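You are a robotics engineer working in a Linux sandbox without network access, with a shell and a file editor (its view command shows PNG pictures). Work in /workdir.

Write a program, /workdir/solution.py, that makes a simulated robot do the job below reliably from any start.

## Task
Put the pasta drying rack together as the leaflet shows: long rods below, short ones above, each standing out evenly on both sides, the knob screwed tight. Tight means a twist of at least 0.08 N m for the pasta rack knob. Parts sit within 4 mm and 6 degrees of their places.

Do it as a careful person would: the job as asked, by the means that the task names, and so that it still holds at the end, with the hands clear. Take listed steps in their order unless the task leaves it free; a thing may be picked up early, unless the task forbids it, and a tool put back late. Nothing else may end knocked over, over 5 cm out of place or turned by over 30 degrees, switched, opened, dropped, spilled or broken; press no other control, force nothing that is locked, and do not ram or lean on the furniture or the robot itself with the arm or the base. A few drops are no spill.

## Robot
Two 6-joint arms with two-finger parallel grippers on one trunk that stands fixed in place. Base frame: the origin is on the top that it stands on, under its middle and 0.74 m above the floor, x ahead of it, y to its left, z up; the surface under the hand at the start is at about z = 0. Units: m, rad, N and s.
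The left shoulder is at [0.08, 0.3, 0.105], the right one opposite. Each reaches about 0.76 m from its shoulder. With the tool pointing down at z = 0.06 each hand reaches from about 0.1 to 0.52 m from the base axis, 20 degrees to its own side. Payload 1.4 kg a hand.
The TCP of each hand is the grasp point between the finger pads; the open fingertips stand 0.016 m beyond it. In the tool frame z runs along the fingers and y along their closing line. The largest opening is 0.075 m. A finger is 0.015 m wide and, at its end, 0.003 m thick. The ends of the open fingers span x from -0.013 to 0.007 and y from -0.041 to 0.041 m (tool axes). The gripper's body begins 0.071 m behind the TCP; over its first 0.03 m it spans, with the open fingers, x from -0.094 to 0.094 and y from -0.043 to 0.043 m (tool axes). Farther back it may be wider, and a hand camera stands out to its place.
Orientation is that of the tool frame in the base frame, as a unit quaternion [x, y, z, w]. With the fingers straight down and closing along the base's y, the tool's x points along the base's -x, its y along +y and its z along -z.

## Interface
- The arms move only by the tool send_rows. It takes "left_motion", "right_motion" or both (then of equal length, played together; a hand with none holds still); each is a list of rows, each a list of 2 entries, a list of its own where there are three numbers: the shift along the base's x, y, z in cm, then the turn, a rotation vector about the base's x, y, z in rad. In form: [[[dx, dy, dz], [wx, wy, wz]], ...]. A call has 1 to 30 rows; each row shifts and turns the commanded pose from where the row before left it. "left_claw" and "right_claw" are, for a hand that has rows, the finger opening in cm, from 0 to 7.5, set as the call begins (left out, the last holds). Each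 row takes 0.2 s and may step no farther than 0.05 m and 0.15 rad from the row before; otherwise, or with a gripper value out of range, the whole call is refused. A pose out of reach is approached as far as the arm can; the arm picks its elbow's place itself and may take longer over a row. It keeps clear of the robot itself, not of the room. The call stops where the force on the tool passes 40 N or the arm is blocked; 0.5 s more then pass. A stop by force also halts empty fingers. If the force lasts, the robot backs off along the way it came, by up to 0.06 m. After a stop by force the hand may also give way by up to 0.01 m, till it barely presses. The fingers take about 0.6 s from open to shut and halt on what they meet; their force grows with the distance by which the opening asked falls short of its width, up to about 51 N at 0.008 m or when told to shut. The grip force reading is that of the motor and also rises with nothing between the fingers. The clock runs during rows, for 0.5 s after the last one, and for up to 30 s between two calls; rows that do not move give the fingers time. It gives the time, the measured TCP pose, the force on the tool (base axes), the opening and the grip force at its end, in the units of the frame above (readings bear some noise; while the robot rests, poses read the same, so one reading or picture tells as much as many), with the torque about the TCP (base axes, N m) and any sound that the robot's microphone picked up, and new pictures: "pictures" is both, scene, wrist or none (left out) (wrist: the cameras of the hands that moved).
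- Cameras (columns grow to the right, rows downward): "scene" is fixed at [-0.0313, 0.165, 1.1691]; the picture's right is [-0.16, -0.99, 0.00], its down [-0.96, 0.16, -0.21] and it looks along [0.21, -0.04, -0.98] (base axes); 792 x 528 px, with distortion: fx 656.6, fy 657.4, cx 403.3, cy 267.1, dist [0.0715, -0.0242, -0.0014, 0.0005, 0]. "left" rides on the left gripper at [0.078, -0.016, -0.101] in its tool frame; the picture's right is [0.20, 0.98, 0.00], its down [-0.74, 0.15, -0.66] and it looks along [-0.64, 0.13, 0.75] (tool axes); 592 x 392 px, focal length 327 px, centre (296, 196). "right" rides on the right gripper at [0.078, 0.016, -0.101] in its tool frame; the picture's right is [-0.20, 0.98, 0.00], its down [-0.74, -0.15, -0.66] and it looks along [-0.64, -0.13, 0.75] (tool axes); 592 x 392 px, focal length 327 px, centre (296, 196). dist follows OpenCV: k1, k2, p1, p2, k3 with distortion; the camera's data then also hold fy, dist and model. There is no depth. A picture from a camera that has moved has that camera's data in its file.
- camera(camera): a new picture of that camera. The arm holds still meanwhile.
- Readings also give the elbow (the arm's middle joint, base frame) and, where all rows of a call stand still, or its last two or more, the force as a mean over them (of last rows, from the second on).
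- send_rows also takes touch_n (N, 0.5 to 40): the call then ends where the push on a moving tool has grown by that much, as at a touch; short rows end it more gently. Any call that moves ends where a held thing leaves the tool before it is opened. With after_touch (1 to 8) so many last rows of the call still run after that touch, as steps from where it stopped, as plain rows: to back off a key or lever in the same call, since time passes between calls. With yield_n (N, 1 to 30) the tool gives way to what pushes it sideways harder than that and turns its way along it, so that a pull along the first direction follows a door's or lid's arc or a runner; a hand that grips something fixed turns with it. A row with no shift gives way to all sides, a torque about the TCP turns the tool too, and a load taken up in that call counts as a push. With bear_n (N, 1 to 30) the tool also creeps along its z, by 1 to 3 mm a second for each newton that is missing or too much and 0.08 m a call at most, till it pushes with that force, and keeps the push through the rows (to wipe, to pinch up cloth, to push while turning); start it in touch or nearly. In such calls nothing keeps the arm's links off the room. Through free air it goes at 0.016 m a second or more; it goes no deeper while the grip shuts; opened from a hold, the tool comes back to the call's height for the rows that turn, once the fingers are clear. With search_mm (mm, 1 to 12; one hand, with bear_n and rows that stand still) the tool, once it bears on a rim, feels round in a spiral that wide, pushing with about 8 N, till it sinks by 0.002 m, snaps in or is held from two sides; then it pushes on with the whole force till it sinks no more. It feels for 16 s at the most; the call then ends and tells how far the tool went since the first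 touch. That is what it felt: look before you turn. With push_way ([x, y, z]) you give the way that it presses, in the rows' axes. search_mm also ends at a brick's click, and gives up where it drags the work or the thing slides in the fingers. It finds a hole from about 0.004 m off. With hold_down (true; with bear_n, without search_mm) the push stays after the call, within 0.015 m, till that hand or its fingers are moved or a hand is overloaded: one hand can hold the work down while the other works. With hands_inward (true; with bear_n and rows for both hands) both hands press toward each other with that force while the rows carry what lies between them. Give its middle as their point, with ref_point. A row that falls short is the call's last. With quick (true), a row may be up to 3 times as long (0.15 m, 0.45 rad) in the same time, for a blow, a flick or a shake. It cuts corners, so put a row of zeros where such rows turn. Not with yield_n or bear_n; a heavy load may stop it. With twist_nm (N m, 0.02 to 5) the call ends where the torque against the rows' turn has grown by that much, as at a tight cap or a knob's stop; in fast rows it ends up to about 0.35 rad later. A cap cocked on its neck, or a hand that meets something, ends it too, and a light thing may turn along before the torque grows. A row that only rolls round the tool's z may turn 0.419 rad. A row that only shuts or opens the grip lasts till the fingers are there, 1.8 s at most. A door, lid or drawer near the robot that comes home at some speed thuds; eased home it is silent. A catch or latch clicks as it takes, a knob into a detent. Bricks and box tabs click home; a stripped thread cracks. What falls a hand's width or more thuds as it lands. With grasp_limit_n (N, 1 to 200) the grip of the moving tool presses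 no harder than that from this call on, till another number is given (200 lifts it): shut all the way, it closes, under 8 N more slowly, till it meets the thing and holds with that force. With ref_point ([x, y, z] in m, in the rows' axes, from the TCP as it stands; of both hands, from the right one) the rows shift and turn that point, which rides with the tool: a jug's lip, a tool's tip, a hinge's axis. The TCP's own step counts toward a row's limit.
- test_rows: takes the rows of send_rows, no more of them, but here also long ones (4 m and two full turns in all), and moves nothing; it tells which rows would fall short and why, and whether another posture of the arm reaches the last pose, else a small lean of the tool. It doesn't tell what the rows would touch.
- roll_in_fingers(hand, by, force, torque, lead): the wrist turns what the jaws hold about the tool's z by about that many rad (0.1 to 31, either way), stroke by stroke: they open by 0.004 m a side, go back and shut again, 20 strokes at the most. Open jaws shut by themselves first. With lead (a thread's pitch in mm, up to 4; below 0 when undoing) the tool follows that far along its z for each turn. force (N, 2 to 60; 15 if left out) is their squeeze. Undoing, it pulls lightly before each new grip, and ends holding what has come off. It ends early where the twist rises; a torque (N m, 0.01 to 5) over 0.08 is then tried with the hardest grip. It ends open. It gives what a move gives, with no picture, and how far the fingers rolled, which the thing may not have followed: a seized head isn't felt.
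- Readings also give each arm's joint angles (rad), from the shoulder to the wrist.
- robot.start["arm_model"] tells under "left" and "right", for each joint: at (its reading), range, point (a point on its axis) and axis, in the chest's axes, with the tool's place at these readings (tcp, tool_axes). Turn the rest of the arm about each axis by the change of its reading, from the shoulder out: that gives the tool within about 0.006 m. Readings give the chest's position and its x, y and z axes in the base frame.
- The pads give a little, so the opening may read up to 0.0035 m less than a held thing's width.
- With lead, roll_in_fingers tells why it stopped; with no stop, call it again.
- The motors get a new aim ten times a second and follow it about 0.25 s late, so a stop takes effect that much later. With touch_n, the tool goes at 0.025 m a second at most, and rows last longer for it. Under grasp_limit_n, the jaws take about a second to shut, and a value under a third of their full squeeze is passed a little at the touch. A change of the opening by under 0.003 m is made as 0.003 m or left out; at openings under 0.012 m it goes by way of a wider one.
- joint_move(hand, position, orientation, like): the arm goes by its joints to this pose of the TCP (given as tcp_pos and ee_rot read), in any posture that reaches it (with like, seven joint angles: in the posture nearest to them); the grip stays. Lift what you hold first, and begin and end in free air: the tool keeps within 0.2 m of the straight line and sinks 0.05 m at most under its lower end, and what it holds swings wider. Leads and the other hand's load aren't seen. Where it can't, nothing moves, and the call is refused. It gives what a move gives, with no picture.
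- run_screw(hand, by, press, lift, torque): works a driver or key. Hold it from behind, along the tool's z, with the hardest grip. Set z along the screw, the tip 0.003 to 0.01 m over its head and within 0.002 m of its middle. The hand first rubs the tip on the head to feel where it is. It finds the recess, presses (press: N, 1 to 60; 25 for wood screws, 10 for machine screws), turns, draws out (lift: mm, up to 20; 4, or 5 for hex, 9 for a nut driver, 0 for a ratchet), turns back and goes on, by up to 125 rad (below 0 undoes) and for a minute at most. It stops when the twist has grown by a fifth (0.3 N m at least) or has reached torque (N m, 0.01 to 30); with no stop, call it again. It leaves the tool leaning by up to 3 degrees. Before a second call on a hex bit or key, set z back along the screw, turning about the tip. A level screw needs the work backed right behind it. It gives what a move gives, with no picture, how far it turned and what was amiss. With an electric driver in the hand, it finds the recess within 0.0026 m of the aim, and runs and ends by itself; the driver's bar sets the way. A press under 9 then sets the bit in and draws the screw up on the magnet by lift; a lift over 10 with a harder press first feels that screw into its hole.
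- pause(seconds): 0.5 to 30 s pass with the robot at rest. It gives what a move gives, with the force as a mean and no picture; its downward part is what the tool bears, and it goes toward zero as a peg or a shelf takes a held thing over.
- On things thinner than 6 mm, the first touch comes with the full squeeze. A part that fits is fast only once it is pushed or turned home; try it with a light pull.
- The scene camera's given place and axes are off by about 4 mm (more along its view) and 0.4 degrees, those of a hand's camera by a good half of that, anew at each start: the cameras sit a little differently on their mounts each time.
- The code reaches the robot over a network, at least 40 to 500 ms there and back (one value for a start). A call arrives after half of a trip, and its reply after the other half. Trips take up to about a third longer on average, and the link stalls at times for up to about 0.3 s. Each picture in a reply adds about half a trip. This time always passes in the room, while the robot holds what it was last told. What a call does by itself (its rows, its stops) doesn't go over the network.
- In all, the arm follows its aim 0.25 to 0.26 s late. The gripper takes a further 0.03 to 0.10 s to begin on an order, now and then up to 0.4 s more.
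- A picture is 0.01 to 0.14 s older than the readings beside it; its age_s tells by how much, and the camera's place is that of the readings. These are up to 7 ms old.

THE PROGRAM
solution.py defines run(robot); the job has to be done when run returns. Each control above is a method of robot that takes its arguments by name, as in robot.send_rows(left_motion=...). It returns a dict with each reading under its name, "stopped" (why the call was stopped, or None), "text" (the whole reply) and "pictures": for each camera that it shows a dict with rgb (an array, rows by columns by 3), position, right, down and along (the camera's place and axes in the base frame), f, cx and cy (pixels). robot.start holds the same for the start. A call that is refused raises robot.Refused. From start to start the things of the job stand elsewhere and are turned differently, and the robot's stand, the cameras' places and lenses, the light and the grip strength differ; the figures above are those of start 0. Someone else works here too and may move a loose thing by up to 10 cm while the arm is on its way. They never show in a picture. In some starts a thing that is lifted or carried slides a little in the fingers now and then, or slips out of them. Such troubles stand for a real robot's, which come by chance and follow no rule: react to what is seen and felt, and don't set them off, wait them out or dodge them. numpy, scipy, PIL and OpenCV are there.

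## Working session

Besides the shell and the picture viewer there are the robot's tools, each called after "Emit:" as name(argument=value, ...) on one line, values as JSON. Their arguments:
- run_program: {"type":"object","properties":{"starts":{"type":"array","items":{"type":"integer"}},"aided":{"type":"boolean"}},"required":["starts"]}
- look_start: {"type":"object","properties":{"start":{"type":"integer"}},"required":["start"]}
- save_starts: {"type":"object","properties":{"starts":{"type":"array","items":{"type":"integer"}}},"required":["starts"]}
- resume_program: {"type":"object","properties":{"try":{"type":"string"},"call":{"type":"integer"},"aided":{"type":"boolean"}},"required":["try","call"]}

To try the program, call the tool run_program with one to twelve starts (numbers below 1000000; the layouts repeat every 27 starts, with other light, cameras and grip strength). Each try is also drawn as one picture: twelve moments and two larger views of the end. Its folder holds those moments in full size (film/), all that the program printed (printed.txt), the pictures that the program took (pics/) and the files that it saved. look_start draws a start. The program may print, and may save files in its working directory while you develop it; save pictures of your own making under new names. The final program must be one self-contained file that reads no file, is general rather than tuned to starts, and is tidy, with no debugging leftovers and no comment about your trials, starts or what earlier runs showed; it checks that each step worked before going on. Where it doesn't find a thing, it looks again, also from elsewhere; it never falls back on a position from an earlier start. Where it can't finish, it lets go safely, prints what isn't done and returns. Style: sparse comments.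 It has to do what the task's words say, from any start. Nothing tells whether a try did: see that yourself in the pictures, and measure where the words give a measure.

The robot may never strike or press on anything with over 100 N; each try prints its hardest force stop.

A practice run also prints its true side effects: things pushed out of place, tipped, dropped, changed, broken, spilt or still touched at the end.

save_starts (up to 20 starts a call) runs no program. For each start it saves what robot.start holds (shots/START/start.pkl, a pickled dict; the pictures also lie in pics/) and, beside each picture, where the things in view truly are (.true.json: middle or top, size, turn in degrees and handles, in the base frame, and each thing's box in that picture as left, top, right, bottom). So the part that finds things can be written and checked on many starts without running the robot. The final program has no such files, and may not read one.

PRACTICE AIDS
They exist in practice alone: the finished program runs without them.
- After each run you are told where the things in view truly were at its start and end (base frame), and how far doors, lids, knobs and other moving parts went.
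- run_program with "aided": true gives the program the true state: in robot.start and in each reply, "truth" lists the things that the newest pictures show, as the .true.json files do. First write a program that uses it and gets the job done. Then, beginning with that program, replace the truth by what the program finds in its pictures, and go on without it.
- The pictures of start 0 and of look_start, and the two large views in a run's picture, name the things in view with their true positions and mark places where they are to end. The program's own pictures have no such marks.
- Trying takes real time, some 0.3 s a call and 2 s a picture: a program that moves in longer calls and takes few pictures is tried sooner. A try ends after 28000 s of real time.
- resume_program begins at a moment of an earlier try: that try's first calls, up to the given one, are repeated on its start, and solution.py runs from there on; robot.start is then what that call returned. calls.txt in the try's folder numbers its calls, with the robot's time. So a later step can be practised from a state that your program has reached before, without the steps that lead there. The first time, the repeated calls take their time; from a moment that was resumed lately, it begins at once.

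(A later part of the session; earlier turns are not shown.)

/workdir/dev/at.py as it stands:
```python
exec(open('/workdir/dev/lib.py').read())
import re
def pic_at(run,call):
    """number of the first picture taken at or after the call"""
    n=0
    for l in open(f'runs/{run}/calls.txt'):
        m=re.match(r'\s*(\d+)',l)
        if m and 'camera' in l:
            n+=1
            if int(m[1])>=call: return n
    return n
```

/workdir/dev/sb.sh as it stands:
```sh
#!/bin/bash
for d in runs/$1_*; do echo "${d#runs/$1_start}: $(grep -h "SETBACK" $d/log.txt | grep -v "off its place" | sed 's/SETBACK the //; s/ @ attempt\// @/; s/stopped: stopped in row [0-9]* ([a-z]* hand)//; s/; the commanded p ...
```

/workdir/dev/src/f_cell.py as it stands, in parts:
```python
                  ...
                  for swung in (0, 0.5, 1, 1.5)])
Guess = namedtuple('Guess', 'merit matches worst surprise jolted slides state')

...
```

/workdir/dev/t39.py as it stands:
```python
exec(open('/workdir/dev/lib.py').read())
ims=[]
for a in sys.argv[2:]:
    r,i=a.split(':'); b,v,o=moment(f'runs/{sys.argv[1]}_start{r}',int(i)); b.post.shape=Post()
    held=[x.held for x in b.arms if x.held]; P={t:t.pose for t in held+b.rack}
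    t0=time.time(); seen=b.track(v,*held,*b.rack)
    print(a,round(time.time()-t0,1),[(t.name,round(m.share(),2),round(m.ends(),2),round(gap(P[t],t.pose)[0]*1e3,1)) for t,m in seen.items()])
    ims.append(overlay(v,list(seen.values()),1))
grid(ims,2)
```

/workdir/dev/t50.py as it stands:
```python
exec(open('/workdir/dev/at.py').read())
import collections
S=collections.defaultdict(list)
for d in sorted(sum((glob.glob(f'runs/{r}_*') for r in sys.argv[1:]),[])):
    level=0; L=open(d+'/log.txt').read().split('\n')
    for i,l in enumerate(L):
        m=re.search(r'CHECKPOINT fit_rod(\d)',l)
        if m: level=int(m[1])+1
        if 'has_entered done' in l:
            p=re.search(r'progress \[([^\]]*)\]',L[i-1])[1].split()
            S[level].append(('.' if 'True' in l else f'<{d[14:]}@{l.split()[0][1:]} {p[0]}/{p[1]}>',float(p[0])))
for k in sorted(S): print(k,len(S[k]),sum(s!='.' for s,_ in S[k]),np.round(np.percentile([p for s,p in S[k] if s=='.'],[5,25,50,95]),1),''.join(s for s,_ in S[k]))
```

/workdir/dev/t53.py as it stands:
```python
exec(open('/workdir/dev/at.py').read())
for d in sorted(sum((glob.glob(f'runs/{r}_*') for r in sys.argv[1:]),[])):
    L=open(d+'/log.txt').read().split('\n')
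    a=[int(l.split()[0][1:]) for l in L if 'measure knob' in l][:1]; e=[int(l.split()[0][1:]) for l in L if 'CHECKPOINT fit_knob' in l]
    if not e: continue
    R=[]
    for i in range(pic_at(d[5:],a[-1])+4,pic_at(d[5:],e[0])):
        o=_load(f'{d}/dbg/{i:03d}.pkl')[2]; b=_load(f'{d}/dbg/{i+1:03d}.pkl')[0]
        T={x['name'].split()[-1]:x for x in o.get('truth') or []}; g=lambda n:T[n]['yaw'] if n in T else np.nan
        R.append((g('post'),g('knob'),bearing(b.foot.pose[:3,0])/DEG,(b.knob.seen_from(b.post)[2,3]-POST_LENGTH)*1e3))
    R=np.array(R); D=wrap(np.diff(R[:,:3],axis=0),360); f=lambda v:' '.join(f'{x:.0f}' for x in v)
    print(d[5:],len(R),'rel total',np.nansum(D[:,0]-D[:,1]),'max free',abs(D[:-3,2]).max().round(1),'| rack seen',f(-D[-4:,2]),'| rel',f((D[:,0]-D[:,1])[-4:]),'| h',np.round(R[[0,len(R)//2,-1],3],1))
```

Emit:
run_program(starts=[57,76,54,59,60,61,63,64,65,70,72,53], aided=true)

```text
start 57: the program ran to its end; ended at 1855 s after 672 calls; force stops 0; side effects: none; picture: runs/032_start57/film.png
truly, at the start (base frame, m): pasta rack foot middle [0.317, 0.25, 0.015], turned -69.0 degrees; pasta rack post middle [0.426, -0.048, 0.017], turned -117.0 degrees; long drying rod middle [0.307, 0.524, 0.018], turned -71.0 degrees; long drying rod middle [0.35, 0.539, 0.018], turned -71.0 degrees; long drying rod middle [0.394, 0.554, 0.018], turned -71.0 degrees; long drying rod middle [0.437, 0.569, 0.018], turned -71.0 degrees; short drying rod middle [0.144, -0.025, 0.018], turned -66.0 degrees; short drying rod middle [0.186, -0.006, 0.018], turned -66.0 degrees; short drying rod middle [0.228, 0.013, 0.018], turned -66.0 degrees; pasta rack knob middle [0.593, 0.107, 0.016], turned 50.0 degrees; long rod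 rest middle [0.372, 0.547, 0.009], turned -71.0 degrees; short rod rest middle [0.186, -0.006, 0.009], turned -66.0 degrees
truly, at the end (base frame, m): pasta rack foot middle [0.327, 0.252, 0.015], turned -171.0 degrees; pasta rack post middle [0.327, 0.252, 0.144], turned 8.0 degrees; long drying rod middle [0.327, 0.252, 0.112], turned 53.0 degrees; long drying rod middle [0.328, 0.251, 0.166], turned -38.0 degrees; long drying rod middle [0.328, 0.252, 0.085], turned 7.0 degrees; long drying rod middle [0.327, 0.251, 0.139], turned -82.0 degrees; short drying rod middle [0.326, 0.252, 0.193], turned -173.0 degrees; short drying rod middle [0.327, 0.25, 0.247], turned -83.0 degrees; short drying rod middle [0.328, 0.253, 0.22], turned -126.0 degrees; pasta rack knob middle [0.327, 0.252, 0.281], turned -117.0 degrees; short rod rest middle [0.186, -0.007, 0.009], turned -66.0 degrees

start 76: the program ran to its end; ended at 2357 s after 756 calls; force stops 0; side effects: none; picture: runs/032_start76/film.png
truly, at the start (base frame, m): pasta rack foot middle [0.39, -0.264, 0.015], turned -66.0 degrees; pasta rack post middle [0.431, -0.558, 0.017], turned -115.0 degrees; long drying rod middle [0.186, 0.068, 0.018], turned -87.0 degrees; long drying rod middle [0.232, 0.071, 0.018], turned -87.0 degrees; long drying rod middle [0.278, 0.074, 0.018], turned -87.0 degrees; long drying rod middle [0.324, 0.076, 0.018], turned -87.0 degrees; short drying rod middle [0.207, -0.551, 0.018], turned -92.0 degrees; short drying rod middle [0.253, -0.553, 0.018], turned -92.0 degrees; short drying rod middle [0.299, -0.554, 0.018], turned -92.0 degrees; pasta rack knob middle [0.645, -0.463, 0.016], turned -92.0 degrees; long rod rest middle [0.255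, 0.072, 0.009], turned -87.0 degrees; short rod rest middle [0.253, -0.553, 0.009], turned -92.0 degrees; pasta rack leaflet middle [0.645, -0.001, 0.133], turned -98.0 degrees
truly, at the end (base frame, m): pasta rack foot middle [0.402, -0.25, 0.015], turned 146.0 degrees; pasta rack post middle [0.402, -0.25, 0.144], turned 145.0 degrees; long drying rod middle [0.401, -0.25, 0.112], turned 10.0 degrees; long drying rod middle [0.402, -0.249, 0.139], turned 55.0 degrees; long drying rod middle [0.402, -0.251, 0.166], turned 100.0 degrees; long drying rod middle [0.401, -0.249, 0.085], turned 145.0 degrees; short drying rod middle [0.402, -0.25, 0.193], turned 145.0 degrees; short drying rod middle [0.401, -0.251, 0.22], turned -170.0 degrees; short drying rod middle [0.403, -0.249, 0.247], turned -125.0 degrees; pasta rack knob middle [0.402, -0.25, 0.281], turned 163.0 degrees; long rod rest middle [0.256, 0.073, 0.009], turned -87.0 degrees; short rod rest middle [0.253, -0.553, 0.009], turned -92.0 degrees
the right arm stopped: stopped in row 7 (right hand): the held thing left the tool; the commanded pose is now the measured one; trying again

start 54: the program ran to its end; ended at 1743 s after 657 calls; force stops 0; side effects: none; picture: runs/032_start54/film.png
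truly, at the start (base frame, m): pasta rack foot middle [0.266, -0.081, 0.015], turned 178.0 degrees; pasta rack post middle [0.439, -0.238, 0.017], turned -136.0 degrees; long drying rod middle [0.166, 0.211, 0.018], turned -97.0 degrees; long drying rod middle [0.211, 0.205, 0.018], turned -97.0 degrees; long drying rod middle [0.257, 0.199, 0.018], turned -97.0 degrees; long drying rod middle [0.302, 0.193, 0.018], turned -97.0 degrees; short drying rod middle [0.24, -0.297, 0.018], turned -112.0 degrees; short drying rod middle [0.283, -0.314, 0.018], turned -112.0 degrees; short drying rod middle [0.326, -0.332, 0.018], turned -112.0 degrees; pasta rack knob middle [0.439, -0.463, 0.016], turned 177.0 degrees; short rod rest middle [0.283, -0.314, 0.009], turned -112.0 degrees; pasta rack leaflet middle [0.62, 0.282, 0.133], turned -105.0 degrees; long rod rest middle [0.234, 0.202, 0.009], turned -97.0 degrees
truly, at the end (base frame, m): pasta rack foot middle [0.262, -0.092, 0.015], turned 146.0 degrees; pasta rack post middle [0.262, -0.092, 0.144], turned -35.0 degrees; long drying rod middle [0.262, -0.093, 0.112], turned 10.0 degrees; long drying rod middle [0.262, -0.092, 0.166], turned -80.0 degrees; long drying rod middle [0.261, -0.094, 0.139], turned -126.0 degrees; long drying rod middle [0.262, -0.092, 0.085], turned -35.0 degrees; short drying rod middle [0.262, -0.093, 0.247], turned -126.0 degrees; short drying rod middle [0.262, -0.092, 0.22], turned -170.0 degrees; short drying rod middle [0.262, -0.092, 0.193], turned -35.0 degrees; pasta rack knob middle [0.262, -0.092, 0.281], turned -113.0 degrees; short rod rest middle [0.282, -0.314, 0.009], turned -112.0 degrees; long rod rest middle [0.234, 0.202, 0.009], turned -97.0 degrees

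start 59: the program ran to its end; ended at 2196 s after 783 calls; force stops 0; side effects: none; picture: runs/032_start59/film.png
truly, at the start (base frame, m): pasta rack foot middle [0.246, -0.085, 0.015], turned -124.0 degrees; pasta rack post middle [0.465, -0.353, 0.017], turned -127.0 degrees; long drying rod middle [0.162, 0.197, 0.018], turned -78.0 degrees; long drying rod middle [0.207, 0.207, 0.018], turned -78.0 degrees; long drying rod middle [0.252, 0.216, 0.018], turned -78.0 degrees; long drying rod middle [0.298, 0.225, 0.018], turned -78.0 degrees; short drying rod middle [0.257, -0.363, 0.018], turned -66.0 degrees; short drying rod middle [0.299, -0.344, 0.018], turned -66.0 degrees; short drying rod middle [0.341, -0.326, 0.018], turned -66.0 degrees; pasta rack knob middle [0.352, -0.49, 0.016], turned 134.0 degrees; short rod rest middle [0.299, -0.344, 0.009], turned -66.0 degrees; pasta rack leaflet middle [0.558, 0.167, 0.133], turned -105.0 degrees; long rod rest middle [0.23, 0.211, 0.009], turned -78.0 degrees
truly, at the end (base frame, m): pasta rack foot middle [0.285, -0.065, 0.015], turned -48.0 degrees; pasta rack post middle [0.285, -0.065, 0.144], turned 131.0 degrees; long drying rod middle [0.285, -0.067, 0.166], turned 85.0 degrees; long drying rod middle [0.284, -0.065, 0.112], turned -5.0 degrees; long drying rod middle [0.284, -0.066, 0.139], turned 43.0 degrees; long drying rod middle [0.285, -0.065, 0.085], turned 131.0 degrees; short drying rod middle [0.285, -0.066, 0.247], turned -140.0 degrees; short drying rod middle [0.284, -0.065, 0.22], turned 176.0 degrees; short drying rod middle [0.285, -0.065, 0.193], turned 131.0 degrees; pasta rack knob middle [0.285, -0.065, 0.281], turned 100.0 degrees; short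 rod rest middle [0.299, -0.344, 0.009], turned -66.0 degrees
the right arm stopped: stopped in row 14 (right hand): the held thing left the tool; the commanded pose is now the measured one; trying again

start 60: the program ran to its end; ended at 2077 s after 764 calls; force stops 0; side effects: none; picture: runs/032_start60/film.png
truly, at the start (base frame, m): pasta rack foot middle [0.191, 0.043, 0.015], turned -59.0 degrees; pasta rack post middle [0.458, -0.225, 0.017], turned -139.0 degrees; long drying rod middle [0.213, 0.342, 0.018], turned -76.0 degrees; long drying rod middle [0.258, 0.353, 0.018], turned -76.0 degrees; long drying rod middle [0.302, 0.364, 0.018], turned -76.0 degrees; long drying rod middle [0.347, 0.375, 0.018], turned -76.0 degrees; short drying rod middle [0.253, -0.223, 0.018], turned -124.0 degrees; short drying rod middle [0.291, -0.249, 0.018], turned -124.0 degrees; short drying rod middle [0.329, -0.275, 0.018], turned -124.0 degrees; pasta rack knob middle [0.356, -0.495, 0.016], turned 121.0 degrees; short rod rest middle [0.291, -0.249, 0.009], turned -124.0 degrees; long rod rest middle [0.28, 0.359, 0.009], turned -76.0 degrees; pasta rack leaflet middle [0.598, 0.163, 0.133], turned -77.0 degrees
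truly, at the end (base frame, m): pasta rack foot middle [0.199, 0.063, 0.015], turned 55.0 degrees; pasta rack post middle [0.199, 0.063, 0.144], turned -126.0 degrees; long drying rod middle [0.198, 0.063, 0.166], turned 11.0 degrees; long drying rod middle [0.198, 0.064, 0.139], turned -34.0 degrees; long drying rod middle [0.198, 0.065, 0.112], turned -79.0 degrees; long drying rod middle [0.198, 0.063, 0.085], turned -126.0 degrees; short drying rod middle [0.199, 0.064, 0.247], turned 145.0 degrees; short drying rod middle [0.198, 0.062, 0.193], turned 56.0 degrees; short drying rod middle [0.199, 0.064, 0.22], turned 101.0 degrees; pasta rack knob middle [0.199, 0.063, 0.281], turned 119.0 degrees; long rod rest middle [0.262, 0.355, 0.009], turned -68.0 degrees; short rod rest middle [0.292, -0.25, 0.009], turned -125.0 degrees; pasta rack leaflet middle [0.598, 0.163, 0.133], turned -77.0 degrees
the right arm stopped: stopped in row 10 (right hand): the held thing left the tool; the commanded pose is now the measured one; trying again
the right arm cannot go that way; trying again

start 61: the program ran to its end; ended at 2975 s after 912 calls; force stops 0; side effects: none; picture: runs/032_start61/film.png
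truly, at the start (base frame, m): pasta rack foot middle [0.198, 0.002, 0.015], turned 59.0 degrees; pasta rack post middle [0.517, -0.246, 0.017], turned -150.0 degrees; long drying rod middle [0.204, 0.309, 0.018], turned -100.0 degrees; long drying rod middle [0.249, 0.301, 0.018], turned -100.0 degrees; long drying rod middle [0.294, 0.293, 0.018], turned -100.0 degrees; long drying rod middle [0.34, 0.285, 0.018], turned -100.0 degrees; short drying rod middle [0.25, -0.248, 0.018], turned -99.0 degrees; short drying rod middle [0.295, -0.255, 0.018], turned -99.0 degrees; short drying rod middle [0.341, -0.262, 0.018], turned -99.0 degrees; pasta rack knob middle [0.293, -0.435, 0.016], turned 43.0 degrees; short rod rest middle [0.295, -0.255, 0.009], turned -99.0 degrees; long rod rest middle [0.272, 0.297, 0.009], turned -100.0 degrees; pasta rack leaflet middle [0.587, 0.222, 0.133], turned -108.0 degrees
truly, at the end (base frame, m): pasta rack foot middle [0.204, -0.045, 0.015], turned 103.0 degrees; pasta rack post middle [0.204, -0.045, 0.144], turned 102.0 degrees; long drying rod middle [0.203, -0.046, 0.166], turned 59.0 degrees; long drying rod middle [0.203, -0.043, 0.112], turned 147.0 degrees; long drying rod middle [0.202, -0.045, 0.139], turned -168.0 degrees; long drying rod middle [0.204, -0.046, 0.085], turned 103.0 degrees; short drying rod middle [0.204, -0.045, 0.22], turned 146.0 degrees; short drying rod middle [0.202, -0.045, 0.247], turned -169.0 degrees; short drying rod middle [0.204, -0.043, 0.193], turned 101.0 degrees; pasta rack knob middle [0.204, -0.045, 0.281], turned 78.0 degrees; short rod rest middle [0.296, -0.254, 0.009], turned -99.0 degrees; long rod rest middle [0.271, 0.297, 0.009], turned -100.0 degrees; pasta rack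 leaflet middle [0.588, 0.222, 0.133], turned -108.0 degrees
the long rod does not show in its place; trying again
the short rod cannot be seen at its place; trying again
the knob is not where it was seen; trying again

start 63: the program ran to its end; ended at 1913 s after 663 calls; force stops 0; side effects: none; picture: runs/032_start63/film.png
truly, at the start (base frame, m): pasta rack foot middle [0.246, 0.059, 0.015], turned -95.0 degrees; pasta rack post middle [0.443, -0.197, 0.017], turned -115.0 degrees; long drying rod middle [0.237, 0.359, 0.018], turned -81.0 degrees; long drying rod middle [0.283, 0.367, 0.018], turned -81.0 degrees; long drying rod middle [0.328, 0.374, 0.018], turned -81.0 degrees; long drying rod middle [0.373, 0.381, 0.018], turned -81.0 degrees; short drying rod middle [0.248, -0.195, 0.018], turned -87.0 degrees; short drying rod middle [0.294, -0.192, 0.018], turned -87.0 degrees; short drying rod middle [0.34, -0.189, 0.018], turned -87.0 degrees; pasta rack knob middle [0.181, -0.183, 0.016], turned 107.0 degrees; long rod rest middle [0.305, 0.37, 0.009], turned -81.0 degrees; short rod rest middle [0.294, -0.192, 0.009], turned -87.0 degrees; pasta rack leaflet middle [0.584, 0.183, 0.133], turned -93.0 degrees
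truly, at the end (base frame, m): pasta rack foot middle [0.27, 0.097, 0.015], turned -24.0 degrees; pasta rack post middle [0.27, 0.097, 0.144], turned 155.0 degrees; long drying rod middle [0.27, 0.098, 0.139], turned -115.0 degrees; long drying rod middle [0.27, 0.096, 0.166], turned -69.0 degrees; long drying rod middle [0.27, 0.097, 0.112], turned -160.0 degrees; long drying rod middle [0.27, 0.097, 0.085], turned 157.0 degrees; short drying rod middle [0.27, 0.097, 0.22], turned -159.0 degrees; short drying rod middle [0.27, 0.097, 0.247], turned 65.0 degrees; short drying rod middle [0.269, 0.098, 0.193], turned 155.0 degrees; pasta rack knob middle [0.27, 0.097, 0.281], turned 65.0 degrees; long rod rest middle [0.305, 0.37, 0.009], turned -81.0 degrees; short rod rest middle [0.295, -0.192, 0.009], turned -86.0 degrees; pasta rack leaflet middle [0.584, 0.183, 0.133], turned -93.0 degrees

start 64: the program ran to its end; ended at 2592 s after 833 calls; force stops 0; side effects: none; picture: runs/032_start64/film.png
truly, at the start (base frame, m): pasta rack foot middle [0.313, 0.05, 0.015], turned -72.0 degrees; pasta rack post middle [0.424, -0.307, 0.017], turned -139.0 degrees; long drying rod middle [0.213, 0.364, 0.018], turned -101.0 degrees; long drying rod middle [0.259, 0.355, 0.018], turned -101.0 degrees; long drying rod middle [0.304, 0.347, 0.018], turned -101.0 degrees; long drying rod middle [0.349, 0.338, 0.018], turned -101.0 degrees; short drying rod middle [0.197, -0.232, 0.018], turned -99.0 degrees; short drying rod middle [0.243, -0.239, 0.018], turned -99.0 degrees; short drying rod middle [0.288, -0.247, 0.018], turned -99.0 degrees; pasta rack knob middle [0.632, -0.253, 0.016], turned 106.0 degrees; long rod rest middle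 [0.281, 0.351, 0.009], turned -101.0 degrees; pasta rack leaflet middle [0.563, 0.217, 0.133], turned -88.0 degrees; short rod rest middle [0.243, -0.239, 0.009], turned -99.0 degrees
truly, at the end (base frame, m): pasta rack foot middle [0.268, 0.114, 0.015], turned -175.0 degrees; pasta rack post middle [0.268, 0.114, 0.144], turned 5.0 degrees; long drying rod middle [0.268, 0.115, 0.112], turned -130.0 degrees; long drying rod middle [0.267, 0.115, 0.139], turned 95.0 degrees; long drying rod middle [0.269, 0.114, 0.085], turned 4.0 degrees; long drying rod middle [0.268, 0.114, 0.166], turned 139.0 degrees; short drying rod middle [0.267, 0.113, 0.22], turned 49.0 degrees; short drying rod middle [0.268, 0.114, 0.247], turned 95.0 degrees; short drying rod middle [0.267, 0.114, 0.193], turned -175.0 degrees; pasta rack knob middle [0.268, 0.114, 0.281], turned -48.0 degrees; long rod rest middle [0.281, 0.351, 0.009], turned -101.0 degrees; short rod rest middle [0.239, -0.238, 0.009], turned -99.0 degrees; pasta rack leaflet middle [0.563, 0.217, 0.133], turned -88.0 degrees
the knob is not where it was seen; trying again

start 65: the program ran to its end; ended at 1880 s after 665 calls; force stops 0; side effects: none; picture: runs/032_start65/film.png
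truly, at the start (base frame, m): pasta rack foot middle [0.266, 0.092, 0.015], turned -171.0 degrees; pasta rack post middle [0.451, -0.063, 0.017], turned -139.0 degrees; long drying rod middle [0.227, 0.387, 0.018], turned -89.0 degrees; long drying rod middle [0.273, 0.388, 0.018], turned -89.0 degrees; long drying rod middle [0.319, 0.388, 0.018], turned -89.0 degrees; long drying rod middle [0.365, 0.389, 0.018], turned -89.0 degrees; short drying rod middle [0.214, -0.177, 0.018], turned -69.0 degrees; short drying rod middle [0.257, -0.161, 0.018], turned -69.0 degrees; short drying rod middle [0.299, -0.144, 0.018], turned -69.0 degrees; pasta rack knob middle [0.525, -0.029, 0.016], turned 13.0 degrees; long rod rest middle [0.296, 0.388, 0.009], turned -89.0 degrees; short rod rest middle [0.257, -0.161, 0.009], turned -69.0 degrees; pasta rack leaflet middle [0.646, 0.302, 0.133], turned -80.0 degrees
truly, at the end (base frame, m): pasta rack foot middle [0.276, 0.079, 0.015], turned -50.0 degrees; pasta rack post middle [0.276, 0.079, 0.144], turned 130.0 degrees; long drying rod middle [0.276, 0.079, 0.139], turned -139.0 degrees; long drying rod middle [0.276, 0.079, 0.112], turned 174.0 degrees; long drying rod middle [0.276, 0.079, 0.166], turned -96.0 degrees; long drying rod middle [0.276, 0.079, 0.085], turned 131.0 degrees; short drying rod middle [0.275, 0.079, 0.22], turned -5.0 degrees; short drying rod middle [0.277, 0.08, 0.247], turned 39.0 degrees; short drying rod middle [0.276, 0.079, 0.193], turned -51.0 degrees; pasta rack knob middle [0.276, 0.079, 0.281], turned 138.0 degrees; long rod rest middle [0.295, 0.388, 0.009], turned -89.0 degrees; short rod rest middle [0.255, -0.161, 0.009], turned -70.0 degrees; pasta rack leaflet middle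 [0.646, 0.302, 0.133], turned -80.0 degrees

start 70: the program ran to its end; ended at 1918 s after 669 calls; force stops 0; side effects: none; picture: runs/032_start70/film.png
truly, at the start (base frame, m): pasta rack foot middle [0.275, 0.041, 0.015], turned 4.0 degrees; pasta rack post middle [0.49, -0.118, 0.017], turned -157.0 degrees; long drying rod middle [0.209, 0.357, 0.018], turned -81.0 degrees; long drying rod middle [0.255, 0.364, 0.018], turned -81.0 degrees; long drying rod middle [0.3, 0.371, 0.018], turned -81.0 degrees; long drying rod middle [0.346, 0.378, 0.018], turned -81.0 degrees; short drying rod middle [0.248, -0.256, 0.018], turned -64.0 degrees; short drying rod middle [0.29, -0.236, 0.018], turned -64.0 degrees; short drying rod middle [0.331, -0.216, 0.018], turned -64.0 degrees; pasta rack knob middle [0.516, -0.314, 0.016], turned 148.0 degrees; short rod rest middle [0.29, -0.236, 0.009], turned -64.0 degrees; long rod rest middle [0.278, 0.368, 0.009], turned -81.0 degrees; pasta rack leaflet middle [0.617, 0.322, 0.133], turned -107.0 degrees
truly, at the end (base frame, m): pasta rack foot middle [0.284, 0.042, 0.015], turned -159.0 degrees; pasta rack post middle [0.284, 0.042, 0.144], turned -160.0 degrees; long drying rod middle [0.285, 0.043, 0.112], turned -116.0 degrees; long drying rod middle [0.284, 0.042, 0.166], turned 155.0 degrees; long drying rod middle [0.284, 0.041, 0.139], turned -71.0 degrees; long drying rod middle [0.286, 0.042, 0.085], turned -161.0 degrees; short drying rod middle [0.284, 0.042, 0.22], turned -116.0 degrees; short drying rod middle [0.283, 0.043, 0.247], turned 110.0 degrees; short drying rod middle [0.284, 0.042, 0.193], turned -160.0 degrees; pasta rack knob middle [0.284, 0.042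, 0.281], turned -9.0 degrees; long rod rest middle [0.276, 0.367, 0.009], turned -81.0 degrees; short rod rest middle [0.288, -0.237, 0.009], turned -65.0 degrees; pasta rack leaflet middle [0.617, 0.322, 0.133], turned -107.0 degrees

start 72: the program ran to its end; ended at 2104 s after 682 calls; force stops 0; side effects: none; picture: runs/032_start72/film.png
truly, at the start (base frame, m): pasta rack foot middle [0.331, 0.035, 0.015], turned 97.0 degrees; pasta rack post middle [0.459, -0.254, 0.017], turned -122.0 degrees; long drying rod middle [0.224, 0.35, 0.018], turned -77.0 degrees; long drying rod middle [0.269, 0.36, 0.018], turned -77.0 degrees; long drying rod middle [0.314, 0.37, 0.018], turned -77.0 degrees; long drying rod middle [0.359, 0.38, 0.018], turned -77.0 degrees; short drying rod middle [0.17, -0.214, 0.018], turned -82.0 degrees; short drying rod middle [0.216, -0.208, 0.018], turned -82.0 degrees; short drying rod middle [0.261, -0.201, 0.018], turned -82.0 degrees; pasta rack knob middle [0.367, -0.374, 0.016], turned 88.0 degrees; long rod rest middle [0.291, 0.365, 0.009], turned -77.0 degrees; pasta rack leaflet middle [0.626, 0.293, 0.133], turned -74.0 degrees; short rod rest middle [0.216, -0.208, 0.009], turned -82.0 degrees
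truly, at the end (base frame, m): pasta rack foot middle [0.392, 0.052, 0.015], turned -75.0 degrees; pasta rack post middle [0.392, 0.052, 0.144], turned -76.0 degrees; long drying rod middle [0.393, 0.053, 0.166], turned -122.0 degrees; long drying rod middle [0.393, 0.052, 0.139], turned 14.0 degrees; long drying rod middle [0.391, 0.052, 0.112], turned -32.0 degrees; long drying rod middle [0.393, 0.051, 0.085], turned -76.0 degrees; short drying rod middle [0.393, 0.052, 0.247], turned -166.0 degrees; short drying rod middle [0.392, 0.051, 0.193], turned 103.0 degrees; short drying rod middle [0.394, 0.051, 0.22], turned 148.0 degrees; pasta rack knob middle [0.392, 0.052, 0.281], turned -10.0 degrees; long rod rest middle [0.294, 0.366, 0.009], turned -77.0 degrees; short rod rest middle [0.216, -0.208, 0.009], turned -81.0 degrees

start 53: the program ran to its end; ended at 1706 s after 629 calls; force stops 0; side effects: none; picture: runs/032_start53/film.png
truly, at the start (base frame, m): pasta rack foot middle [0.375, 0.159, 0.015], turned -101.0 degrees; pasta rack post middle [0.437, -0.094, 0.017], turned -122.0 degrees; long drying rod middle [0.176, 0.491, 0.018], turned -113.0 degrees; long drying rod middle [0.219, 0.473, 0.018], turned -113.0 degrees; long drying rod middle [0.261, 0.455, 0.018], turned -113.0 degrees; long drying rod middle [0.303, 0.436, 0.018], turned -113.0 degrees; short drying rod middle [0.243, -0.092, 0.018], turned -84.0 degrees; short drying rod middle [0.289, -0.087, 0.018], turned -84.0 degrees; short drying rod middle [0.335, -0.083, 0.018], turned -84.0 degrees; pasta rack knob middle [0.081, -0.114, 0.016], turned 64.0 degrees; long rod rest middle [0.24, 0.464, 0.009], turned -113.0 degrees; short rod rest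 middle [0.289, -0.087, 0.009], turned -84.0 degrees
truly, at the end (base frame, m): pasta rack foot middle [0.382, 0.159, 0.015], turned -155.0 degrees; pasta rack post middle [0.382, 0.158, 0.144], turned 25.0 degrees; long drying rod middle [0.381, 0.159, 0.166], turned -19.0 degrees; long drying rod middle [0.382, 0.16, 0.139], turned 115.0 degrees; long drying rod middle [0.383, 0.159, 0.112], turned 71.0 degrees; long drying rod middle [0.383, 0.159, 0.085], turned -154.0 degrees; short drying rod middle [0.382, 0.159, 0.22], turned 70.0 degrees; short drying rod middle [0.382, 0.159, 0.247], turned 116.0 degrees; short drying rod middle [0.382, 0.158, 0.193], turned -154.0 degrees; pasta rack knob middle [0.382, 0.158, 0.281], turned 109.0 degrees; long rod rest middle [0.238, 0.465, 0.009], turned -113.0 degrees; short rod rest middle [0.289, -0.087, 0.009], turned -83.0 degrees; pasta rack leaflet middle [0.628, 0.347, 0.133], turned -84.0 degrees
```

```bash
cd /workdir; dev/sb.sh 032; python dev/t50.py 032; grep -h -A1 SETBACK runs/032_start6[014]/log.txt | grep TRUTH | cut -c1-400; for s in 57 76 54 59 60 61 63 64 65 70 72 53; do echo -n "$s: b-rounds $(grep -c 'CHECKPOINT fit_rod0b' runs/032_start$s/log.txt) pushes $(grep -c 'push_rod' runs/032_start$s/log.txt) lays $(grep -c lay_down runs/032_start$s/log.txt); "; done; python dev/t53.py 032
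```

```text
53: 
54: 
57: 
59: [502] right arm : the held thing left the tool @ present/move/travel  
60: [409] right arm : the held thing left the tool @ lift/glide/follow  [436] right arm cannot go that way @ present/settle/settle/glide/follow  
61: [342] long rod does not show in its place @ run/attempt/attempt/fit_rod/measure  [480] short rod cannot be seen at its place @attempt/fit_rod/thread_rod/present  [500] SETBACK no free way for the right arm @ locate/study/look_round/look_at/move  [503] SETBACK no free way for the right arm @ locate/study/look_round/look_at/move  [648] knob is not where it was seen @ start_knob/fetch/lift/grasp/take  
63: 
64: [495] knob is not where it was seen @ start_knob/fetch/lift/grasp/take  
65: 
70: 
72: 
76: [130] right arm : the held thing left the tool @ present/move/travel  
      TRUTH foot(200,57,15 y-107 t0) post(200,57,144 y73 t0) lrod(200,57,166 y-152 t54) lrod(199,57,139 y163 t54) lrod(201,56,112 y118 t54) lrod(200,58,85 y72 t54) srod(200,57,193 y-107 t36) srod(199,58,220 y-62 t53) knob(356,-495,16 y121 t0)
      TRUTH foot(200,57,15 y-107 t0) post(200,57,144 y73 t0) lrod(200,57,166 y-152 t54) lrod(199,57,139 y163 t54) lrod(201,56,112 y118 t54) srod(375,29,248 y162 t35) srod(200,57,193 y-107 t36) srod(199,58,220 y-62 t53) knob(356,-495,16 y121 t0)
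      TRUTH foot(191,-68,15 y-84 t0) post(191,-68,144 y-84 t0) lrod(237,-12,164 y-130 t62) lrod(190,-67,112 y-39 t36) lrod(191,-67,139 y6 t36) lrod(191,-67,85 y-84 t36) knob(293,-435,16 y43 t0)
      TRUTH foot(156,-130,15 y-83 t0) post(156,-130,144 y-83 t0) lrod(200,-74,164 y-129 t55) lrod(155,-129,112 y-38 t36) lrod(156,-129,139 y7 t36) lrod(156,-130,85 y-82 t36) srod(262,-120,220 y-39 t45) srod(157,-132,193 y-83 t18) knob(293,-435,16 y43 t0)
      TRUTH foot(156,-130,15 y-83 t0) post(156,-130,144 y-83 t0) lrod(200,-74,164 y-129 t55) lrod(155,-129,112 y-38 t36) lrod(156,-129,139 y7 t36) lrod(156,-130,85 y-82 t36) srod(395,-353,6 y-94 t0) srod(157,-132,193 y-83 t18) knob(293,-435,16 y43 t0)
      TRUTH foot(156,-130,15 y-83 t0) post(156,-130,144 y-83 t0) lrod(200,-74,164 y-129 t55) lrod(155,-129,112 y-38 t36) lrod(156,-129,139 y7 t36) lrod(156,-130,85 y-82 t36) srod(395,-353,6 y-94 t0) srod(157,-132,193 y-83 t18) knob(293,-435,16 y43 t0)
      TRUTH foot(199,-48,15 y-132 t0) post(199,-48,144 y-132 t0) lrod(198,-49,166 y-178 t54) lrod(200,-47,112 y-88 t36) lrod(200,-48,139 y-42 t36) lrod(200,-48,85 y-131 t36) srod(199,-49,220 y-89 t54) srod(199,-48,247 y-43 t49) srod(197,-50,193 y-132 t18) knob(545,-110,16 y-127 t0)
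      TRUTH foot(264,119,15 y-54 t0) post(264,119,144 y125 t0) lrod(263,119,112 y-9 t36) lrod(264,119,139 y-146 t18) lrod(266,116,85 y126 t0) lrod(264,117,166 y-100 t54) srod(265,118,220 y170 t53) srod(262,118,247 y-145 t72) srod(265,117,193 y-54 t36) knob(305,-129,16 y85 t0)
57: b-rounds 2 pushes 9 lays 1; 76: b-rounds 2 pushes 10 lays 2; 54: b-rounds 2 pushes 10 lays 0; 59: b-rounds 2 pushes 9 lays 0; 60: b-rounds 2 pushes 10 lays 1; 61: b-rounds 2 pushes 13 lays 2; 63: b-rounds 2 pushes 9 lays 0; 64: b-rounds 2 pushes 14 lays 1; 65: b-rounds 2 pushes 9 lays 0; 70: b-rounds 2 pushes 8 lays 0; 72: b-rounds 2 pushes 8 lays 1; 53: b-rounds 2 pushes 9 lays 0; 032_start53 22 rel total 2044.0 max free 0.4 | rack seen 0 0 23 103 | rel 104 105 79 0 | h [ 5.8  2.6 -0. ]
032_start54 25 rel total 2051.0 max free 0.4 | rack seen 0 -0 17 89 | rel 89 90 73 0 | h [ 5.9  3.  -0.1]
032_start57 25 rel total 2051.0 max free 0.3 | rack seen 0 -0 14 89 | rel 90 89 74 1 | h [ 5.9  3.1 -0. ]
032_start59 22 rel total 2054.0 max free 0.5 | rack seen -0 0 10 93 | rel 105 102 99 0 | h [5.8 2.8 0. ]
032_start60 23 rel total 2050.0 max free 0.5 | rack seen -0 3 103 92 | rel 104 100 0 0 | h [ 5.7  2.7 -0. ]
032_start61 22 rel total 2051.0 max free 0.5 | rack seen 0 -0 33 93 | rel 103 104 73 0 | h [ 5.9  2.5 -0.1]
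032_start63 22 rel total 2036.0 max free 0.4 | rack seen -0 0 44 103 | rel 98 104 59 0 | h [5.8 2.8 0.1]
032_start64 22 rel total 2040.0 max free 0.6 | rack seen 0 -0 18 103 | rel 104 104 84 -1 | h [5.8 2.8 0.2]
032_start65 27 rel total 2052.0 max free 0.8 | rack seen 1 -39 36 89 | rel 77 0 0 1 | h [5.9 2.9 0. ]
032_start70 22 rel total 2042.0 max free 0.7 | rack seen -0 -0 91 70 | rel 110 103 47 0 | h [5.8 2.8 0.1]
032_start72 22 rel total 2046.0 max free 0.6 | rack seen 0 -0 44 103 | rel 107 103 58 1 | h [ 5.9  2.8 -0.3]
032_start76 22 rel total 2038.0 max free 0.6 | rack seen 0 -0 44 105 | rel 106 104 60 0 | h [ 5.7  2.6 -0.1]Traceback (most recent call last):
  File "/workdir/dev/t50.py", line 10, in <module>
    p=re.search(r'progress \[([^\]]*)\]',L[i-1])[1].split()
      ~~~~~~~~~~~~~~~~~~~~~~~~~~~~~~~~~~~~~~~~~~^^^
TypeError: 'NoneType' object is not subscriptable
```

```bash
cd /workdir && awk -F'[][ ]' '$2>=275 && $2<=385' runs/032_start61/log.txt | grep -v "fit [0-9]*\.[2-9]\|fit [0-9]*\.1[0-9]" | sed 's/long rod/L/g; s/short rod/S/g; s/surprise/s/; s/ knob(.*//' | cut -c1-170 | tail -n 72
```

```text
[291 792s]    fit 98.1 right s 3 L n82 0.96/0.33 d0.3 | foot n52 1.00/0.00 d0.2 | post n197 0.97/0.97 d0.2 | L n78 0.99/1.00 d0.3 | L n41 0.98/0.00 d0.2 | L n46 1.00/0.00
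[291 792s] glance done True progress [72.6  1.6] doubt [0.78 0.32 0.5 ]
[292 792s]    fit 99.1 left s 1 L n38 0.82/0.17 d0.3
[292 792s] glance done False progress [72.5  1. ] doubt [0.78 0.49 0.46]
[296 804s] settle done progress [-4.   0.7] doubt [0.83 1.21 0.73]
[297 808s] has_entered progress [16.5  0.6] doubt [0.83 1.21 0.73]
[298 808s]    fit 100.1 right s 2 foot n52 1.00/0.00 d0.3 | post n196 0.99/0.97 d0.3 | L n79 0.95/1.00 d0.3 | L n41 0.98/0.00 d0.2 | L n47 0.98/0.00 d0.3
[298 808s] has_entered done True
[298 808s] push_rod left 167.0
[301 818s]    fit 101.1 left s 13 L n39 0.87/0.25 d0.4 | foot n21 1.00/0.00 d3.7 | L n7 0.00/0.00 d3.3
[301 818s] glance done False progress [157.6   9.1] doubt [1.33 1.2  0.65]
[303 822s]    fit 102.1 left s 42 L n38 0.87/0.17 d0.5 | foot n27 1.00/0.00 d3.0 | L n11 0.71/0.00 d3.1 | L n14 1.00/1.00 d3.4
[303 822s] glance done False progress [166.2   9.1] doubt [1.   0.67 0.56]
[305 825s]    fit 103.1 left s 11 L n38 0.84/0.17 d0.1 | foot n27 1.00/0.00 d0.6 | L n11 0.71/0.00 d0.6 | L n16 0.94/0.94 d0.7
[305 825s] glance done False progress [167.   9.] doubt [0.98 0.63 0.55]
[305 825s] leave progress [167.   9.] doubt [0.98 0.63 0.55]
[305 825s] release left
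[307 830s] measure L
[307 830s] park right
[310 838s]    fit 104.1 left s 4 foot n36 1.00/0.00 d4.0 | post n114 0.99/0.86 d4.0
[312 846s]    fit 105.1 left s 3 foot n22 1.00/0.00 d1.2 | post n144 0.98/0.55 d1.2
[312 846s] measure done [-56.6  57.5 133.6  62.9  62.1  -0.8] foot [227.2 -11.2   0.   -0.   -0.   94.6]
[314 853s]    fit 106.1 left s 3 L n39 0.95/0.84 d1.5
[316 856s]    fit 107.1 left s 1 L n41 0.98/1.00 d0.7
[319 862s] push_rod left 80.6
[322 870s]    fit 108.1 left s 0 L n33 0.97/0.75 d0.1 | foot n40 0.00/0.00 d0.0 | L n10 0.00/0.00 d0.0 | L n12 0.00/0.00 d0.0
[322 870s] glance done False progress [68.6  9.8] doubt [0.99 1.2  1.39]
[324 875s]    fit 109.1 left s 0 L n33 0.97/0.75 d0.1 | foot n40 0.00/0.00 d0.0 | L n20 0.00/0.00 d0.0 | L n16 0.00/0.00 d0.0
[324 875s] glance done False progress [73.6  9. ] doubt [1.11 1.47 1.71]
[326 880s]    fit 110.1 left s 0 L n33 0.97/0.75 d0.1 | foot n41 0.00/0.00 d0.0 | L n24 0.00/0.00 d0.0 | L n18 0.00/0.00 d0.0
[326 880s] glance done False progress [75.7  8.7] doubt [1.22 1.7  1.97]
[328 886s]    fit 111.1 left s 0 L n33 0.97/0.75 d0.1 | foot n42 0.00/0.00 d0.0 | L n28 0.00/0.00 d0.0 | L n20 0.00/0.00 d0.0
[328 886s] glance done False progress [78.7  8.9] doubt [1.32 1.91 2.21]
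[328 886s] leave progress [78.7  8.9] doubt [1.32 1.91 2.21]
[328 886s] release left
[330 893s] measure L
[332 900s]    fit 112.1 left s 4 foot n51 0.04/0.00 d4.3 | post n254 0.10/0.00 d4.2
[334 913s]    fit 113.1 right s 1 foot n44 0.14/0.00 d0.9 | post n169 0.18/0.11 d0.9
[336 927s]    fit 114.1 left s 4 foot n41 0.05/0.00 d2.2 | post n202 0.08/0.02 d2.1
[338 938s]    fit 115.1 left s 0 foot n18 0.00/0.00 d0.9 | post n198 0.03/0.02 d0.9
[340 946s]    fit 116.1 right s 3 foot n95 0.23/0.00 d1.6 | post n187 0.16/0.02 d1.5
[342 954s]    fit 117.1 left s 2 foot n40 0.10/0.00 d1.7 | post n215 0.04/0.02 d1.6
[342 954s] SETBACK the L does not show in its place @ run/attempt/attempt/fit_rod/measure 
[342 954s] recover 
[342 954s] measure L
[344 964s]    fit 118.1 left s 7 foot n9 0.00/0.00 d4.8 | post n226 0.06/0.00 d4.8
[346 982s]    fit 119.1 right s 6 foot n54 0.09/0.00 d3.5 | post n173 0.22/0.00 d3.4
[348 992s]    fit 120.1 left s 1 foot n48 0.06/0.00 d0.8 | post n205 0.06/0.00 d0.8
[350 1002s]    fit 121.1 left s 0 post n166 0.04/0.00 d0.3
[350 1002s] measure done [  6.4  -7.1 135.4  53.3  70.4 -11.7] foot [245.5  -2.2  -0.   -0.   -0.   94.9]
[352 1011s]    fit 122.1 left s 0 foot n40 0.00/0.00 d0.0
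[355 1020s]    fit 123.1 left s 0 foot n49 0.00/0.00 d0.0
[358 1029s] push_rod left -10.9
[360 1032s]    fit 124.1 left s 1 L n32 0.94/0.42 d0.3 | foot n41 0.00/0.00 d0.1 | L n44 0.00/0.00 d0.1 | L n22 0.00/0.00 d0.1
[360 1032s] glance done False progress [-10.7   0.4] doubt [0.93 1.28 1.99]
[360 1032s] leave progress [-10.7   0.4] doubt [0.93 1.28 1.99]
[360 1032s] release left
[362 1039s] measure L
[364 1045s]    fit 125.1 left s 3 foot n25 0.24/0.00 d2.2 | post n232 0.04/0.00 d2.1
[366 1056s]    fit 126.1 right s 3 foot n64 0.08/0.00 d3.1 | post n190 0.14/0.00 d3.0
[368 1071s]    fit 127.1 left s 5 foot n43 0.05/0.00 d3.6 | post n225 0.05/0.00 d3.5
[370 1082s]    fit 128.1 left s 4 foot n67 0.09/0.00 d4.9 | post n236 0.02/0.00 d4.9
[370 1082s] measure done [ -0.6  -0.2 134.3  53.2  70.2 -11.5] foot [245.3  -2.5  -0.1  -0.   -0.   94.9]
[370 1082s] CHECKPOINT fit_rod3
[372 1092s]    fit 129.1 left s 3 foot n58 0.00/0.00 d1.4 | post n211 0.10/0.00 d1.4
[372 1092s] search foot
[373 1092s] park left
[374 1106s] park right
[378 1118s]    fit 132.1 left s 7 foot n62 1.00/0.00 d5.1 | post n213 0.93/0.02 d5.2
[380 1130s]    fit 133.1 right s 6 foot n75 1.00/0.00 d2.1 | post n212 0.90/0.82 d2.0
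[380 1130s] lift S left 0.41 hold [ -2.2   0.  -96.    0.   48.    0. ]
[383 1142s]    fit 134.1 left s 3 S n137 0.96/0.84 d8.5
```

```bash
cd /workdir && awk -F'[][ ]' '$2>=262 && $2<=291' runs/032_start61/log.txt | grep -v "fit [0-9]*\.[2]" | sed 's/long rod/L/g; s/short rod/S/g; s/surprise/s/; s/ knob(.*//' | cut -c1-130 | tail -n 30; python dev/t39.py 032 61:96 61:97 61:98 61:104 61:121 61:128 | cut -c1-100
```

```text
[265 724s] release right
[269 733s]    fit 90.1 right s 4 foot n88 0.90/0.00 d9.2 | post n201 0.99/0.89 d9.2
[269 733s]    fit 90.3 right s 20 foot n86 0.86/0.00 d8.9 | post n202 0.99/0.89 d9.0 | L n70 0.40/0.21 d9.5 | L n72 0.99/0.90 d9.0
[269 733s]    fit 90.4 right s 7 foot n88 0.89/0.00 d9.1 | post n200 0.99/0.89 d9.1 | L n70 0.99/1.00 d9.1 | L n72 1.00/1.00 d9.1 
[271 740s]    fit 91.1 left s 3 foot n63 0.98/0.00 d1.3 | post n259 0.97/0.85 d1.4
[271 740s]    fit 91.3 left s 8 foot n64 0.98/0.00 d1.3 | post n258 0.97/0.85 d1.3 | L n69 0.91/0.33 d1.2 | L n110 0.96/0.95 d1.4 
[271 740s]    fit 91.4 left s 8 foot n64 0.98/0.00 d1.3 | post n258 0.97/0.85 d1.3 | L n69 0.91/0.33 d1.2 | L n110 0.96/0.95 d1.4 
[271 740s] lift L left 0.51 hold [-11.    0.  -48.  127.3   0.  127.3]
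[274 751s]    fit 92.1 left s 2 L n83 0.95/1.00 d3.2
[276 754s]    fit 93.1 left s 2 L n85 0.95/1.00 d0.2
[281 763s]    fit 94.1 left s 1 L n50 0.94/0.33 d3.3
[281 763s]    fit 94.3 left s 1 L n51 0.94/0.33 d3.2
[281 763s] lift done [-10.5  -0.6 -47.5 131.4  -0.  122.9] w 10.8
[281 763s] present L
[281 763s] park right
[284 773s]    fit 95.1 left s 2 L n42 0.90/0.08 d0.6
[284 773s]    fit 95.3 left s 2 L n42 0.90/0.08 d0.6
[284 773s] glance done False progress [-26.3   4.3] doubt [5.49 1.4  2.58]
[286 780s]    fit 96.1 right s 34 L n39 0.54/0.16 d3.6 | foot n56 0.96/0.00 d2.9 | post n215 1.00/0.93 d2.7 | L n101 0.96/1.00 d2.
[286 780s]    fit 96.3 right s 18 L n41 0.95/0.95 d5.9 | foot n57 0.96/0.00 d2.8 | post n215 1.00/0.93 d2.6 | L n107 0.93/0.93 d2.
[286 780s] glance done True progress [-28.2  14.5] doubt [0.36 8.3  1.1 ]
[287 783s] settle done progress [-6.4  1.9] doubt [0.62 8.31 1.26]
[289 789s]    fit 97.1 right s 6 L n81 0.94/0.50 d1.2 | foot n52 1.00/0.00 d0.8 | post n196 0.97/0.92 d0.7 | L n78 1.00/1.00 d0.8 
[289 789s]    fit 97.3 right s 6 L n116 0.84/0.50 d2.4 | foot n43 1.00/0.00 d0.8 | post n187 0.97/0.92 d0.8 | L n68 1.00/1.00 d0.8
[289 789s] glance done True progress [-6.1  1. ] doubt [0.53 0.24 0.64]
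[290 792s] settle done progress [-7.1  1.3] doubt [0.55 0.93 0.65]
[291 792s]    fit 98.1 right s 3 L n82 0.96/0.33 d0.3 | foot n52 1.00/0.00 d0.2 | post n197 0.97/0.97 d0.2 | L n78 0.99/1.00 d0.3 
[291 792s]    fit 98.3 right s 4 L n115 0.90/0.81 d4.6 | foot n43 1.00/0.00 d0.3 | post n187 0.96/0.97 d0.2 | L n68 0.99/1.00 d0.3
[291 792s] glance done True progress [72.6  1.6] doubt [0.78 0.32 0.5 ]
61:96 0.9 [('long rod', np.float64(0.95), np.float64(0.95), np.float64(5.3)), ('foot', np.float64(0.
61:97 0.7 [('long rod', np.float64(0.94), np.float64(0.5), np.float64(0.7)), ('foot', np.float64(1.0
61:98 0.9 [('long rod', np.float64(0.9), np.float64(0.81), np.float64(79.8)), ('foot', np.float64(1.
61:104 1.1 [('foot', np.float64(1.0), np.float64(1.0), np.float64(2.6)), ('post', np.float64(0.99), 
61:121 2.0 [('long rod', np.float64(0.53), np.float64(0.56), np.float64(1.9)), ('long rod', np.float
61:128 4.9 [('long rod', np.float64(0.81), np.float64(0.76), np.float64(0.9))]
```

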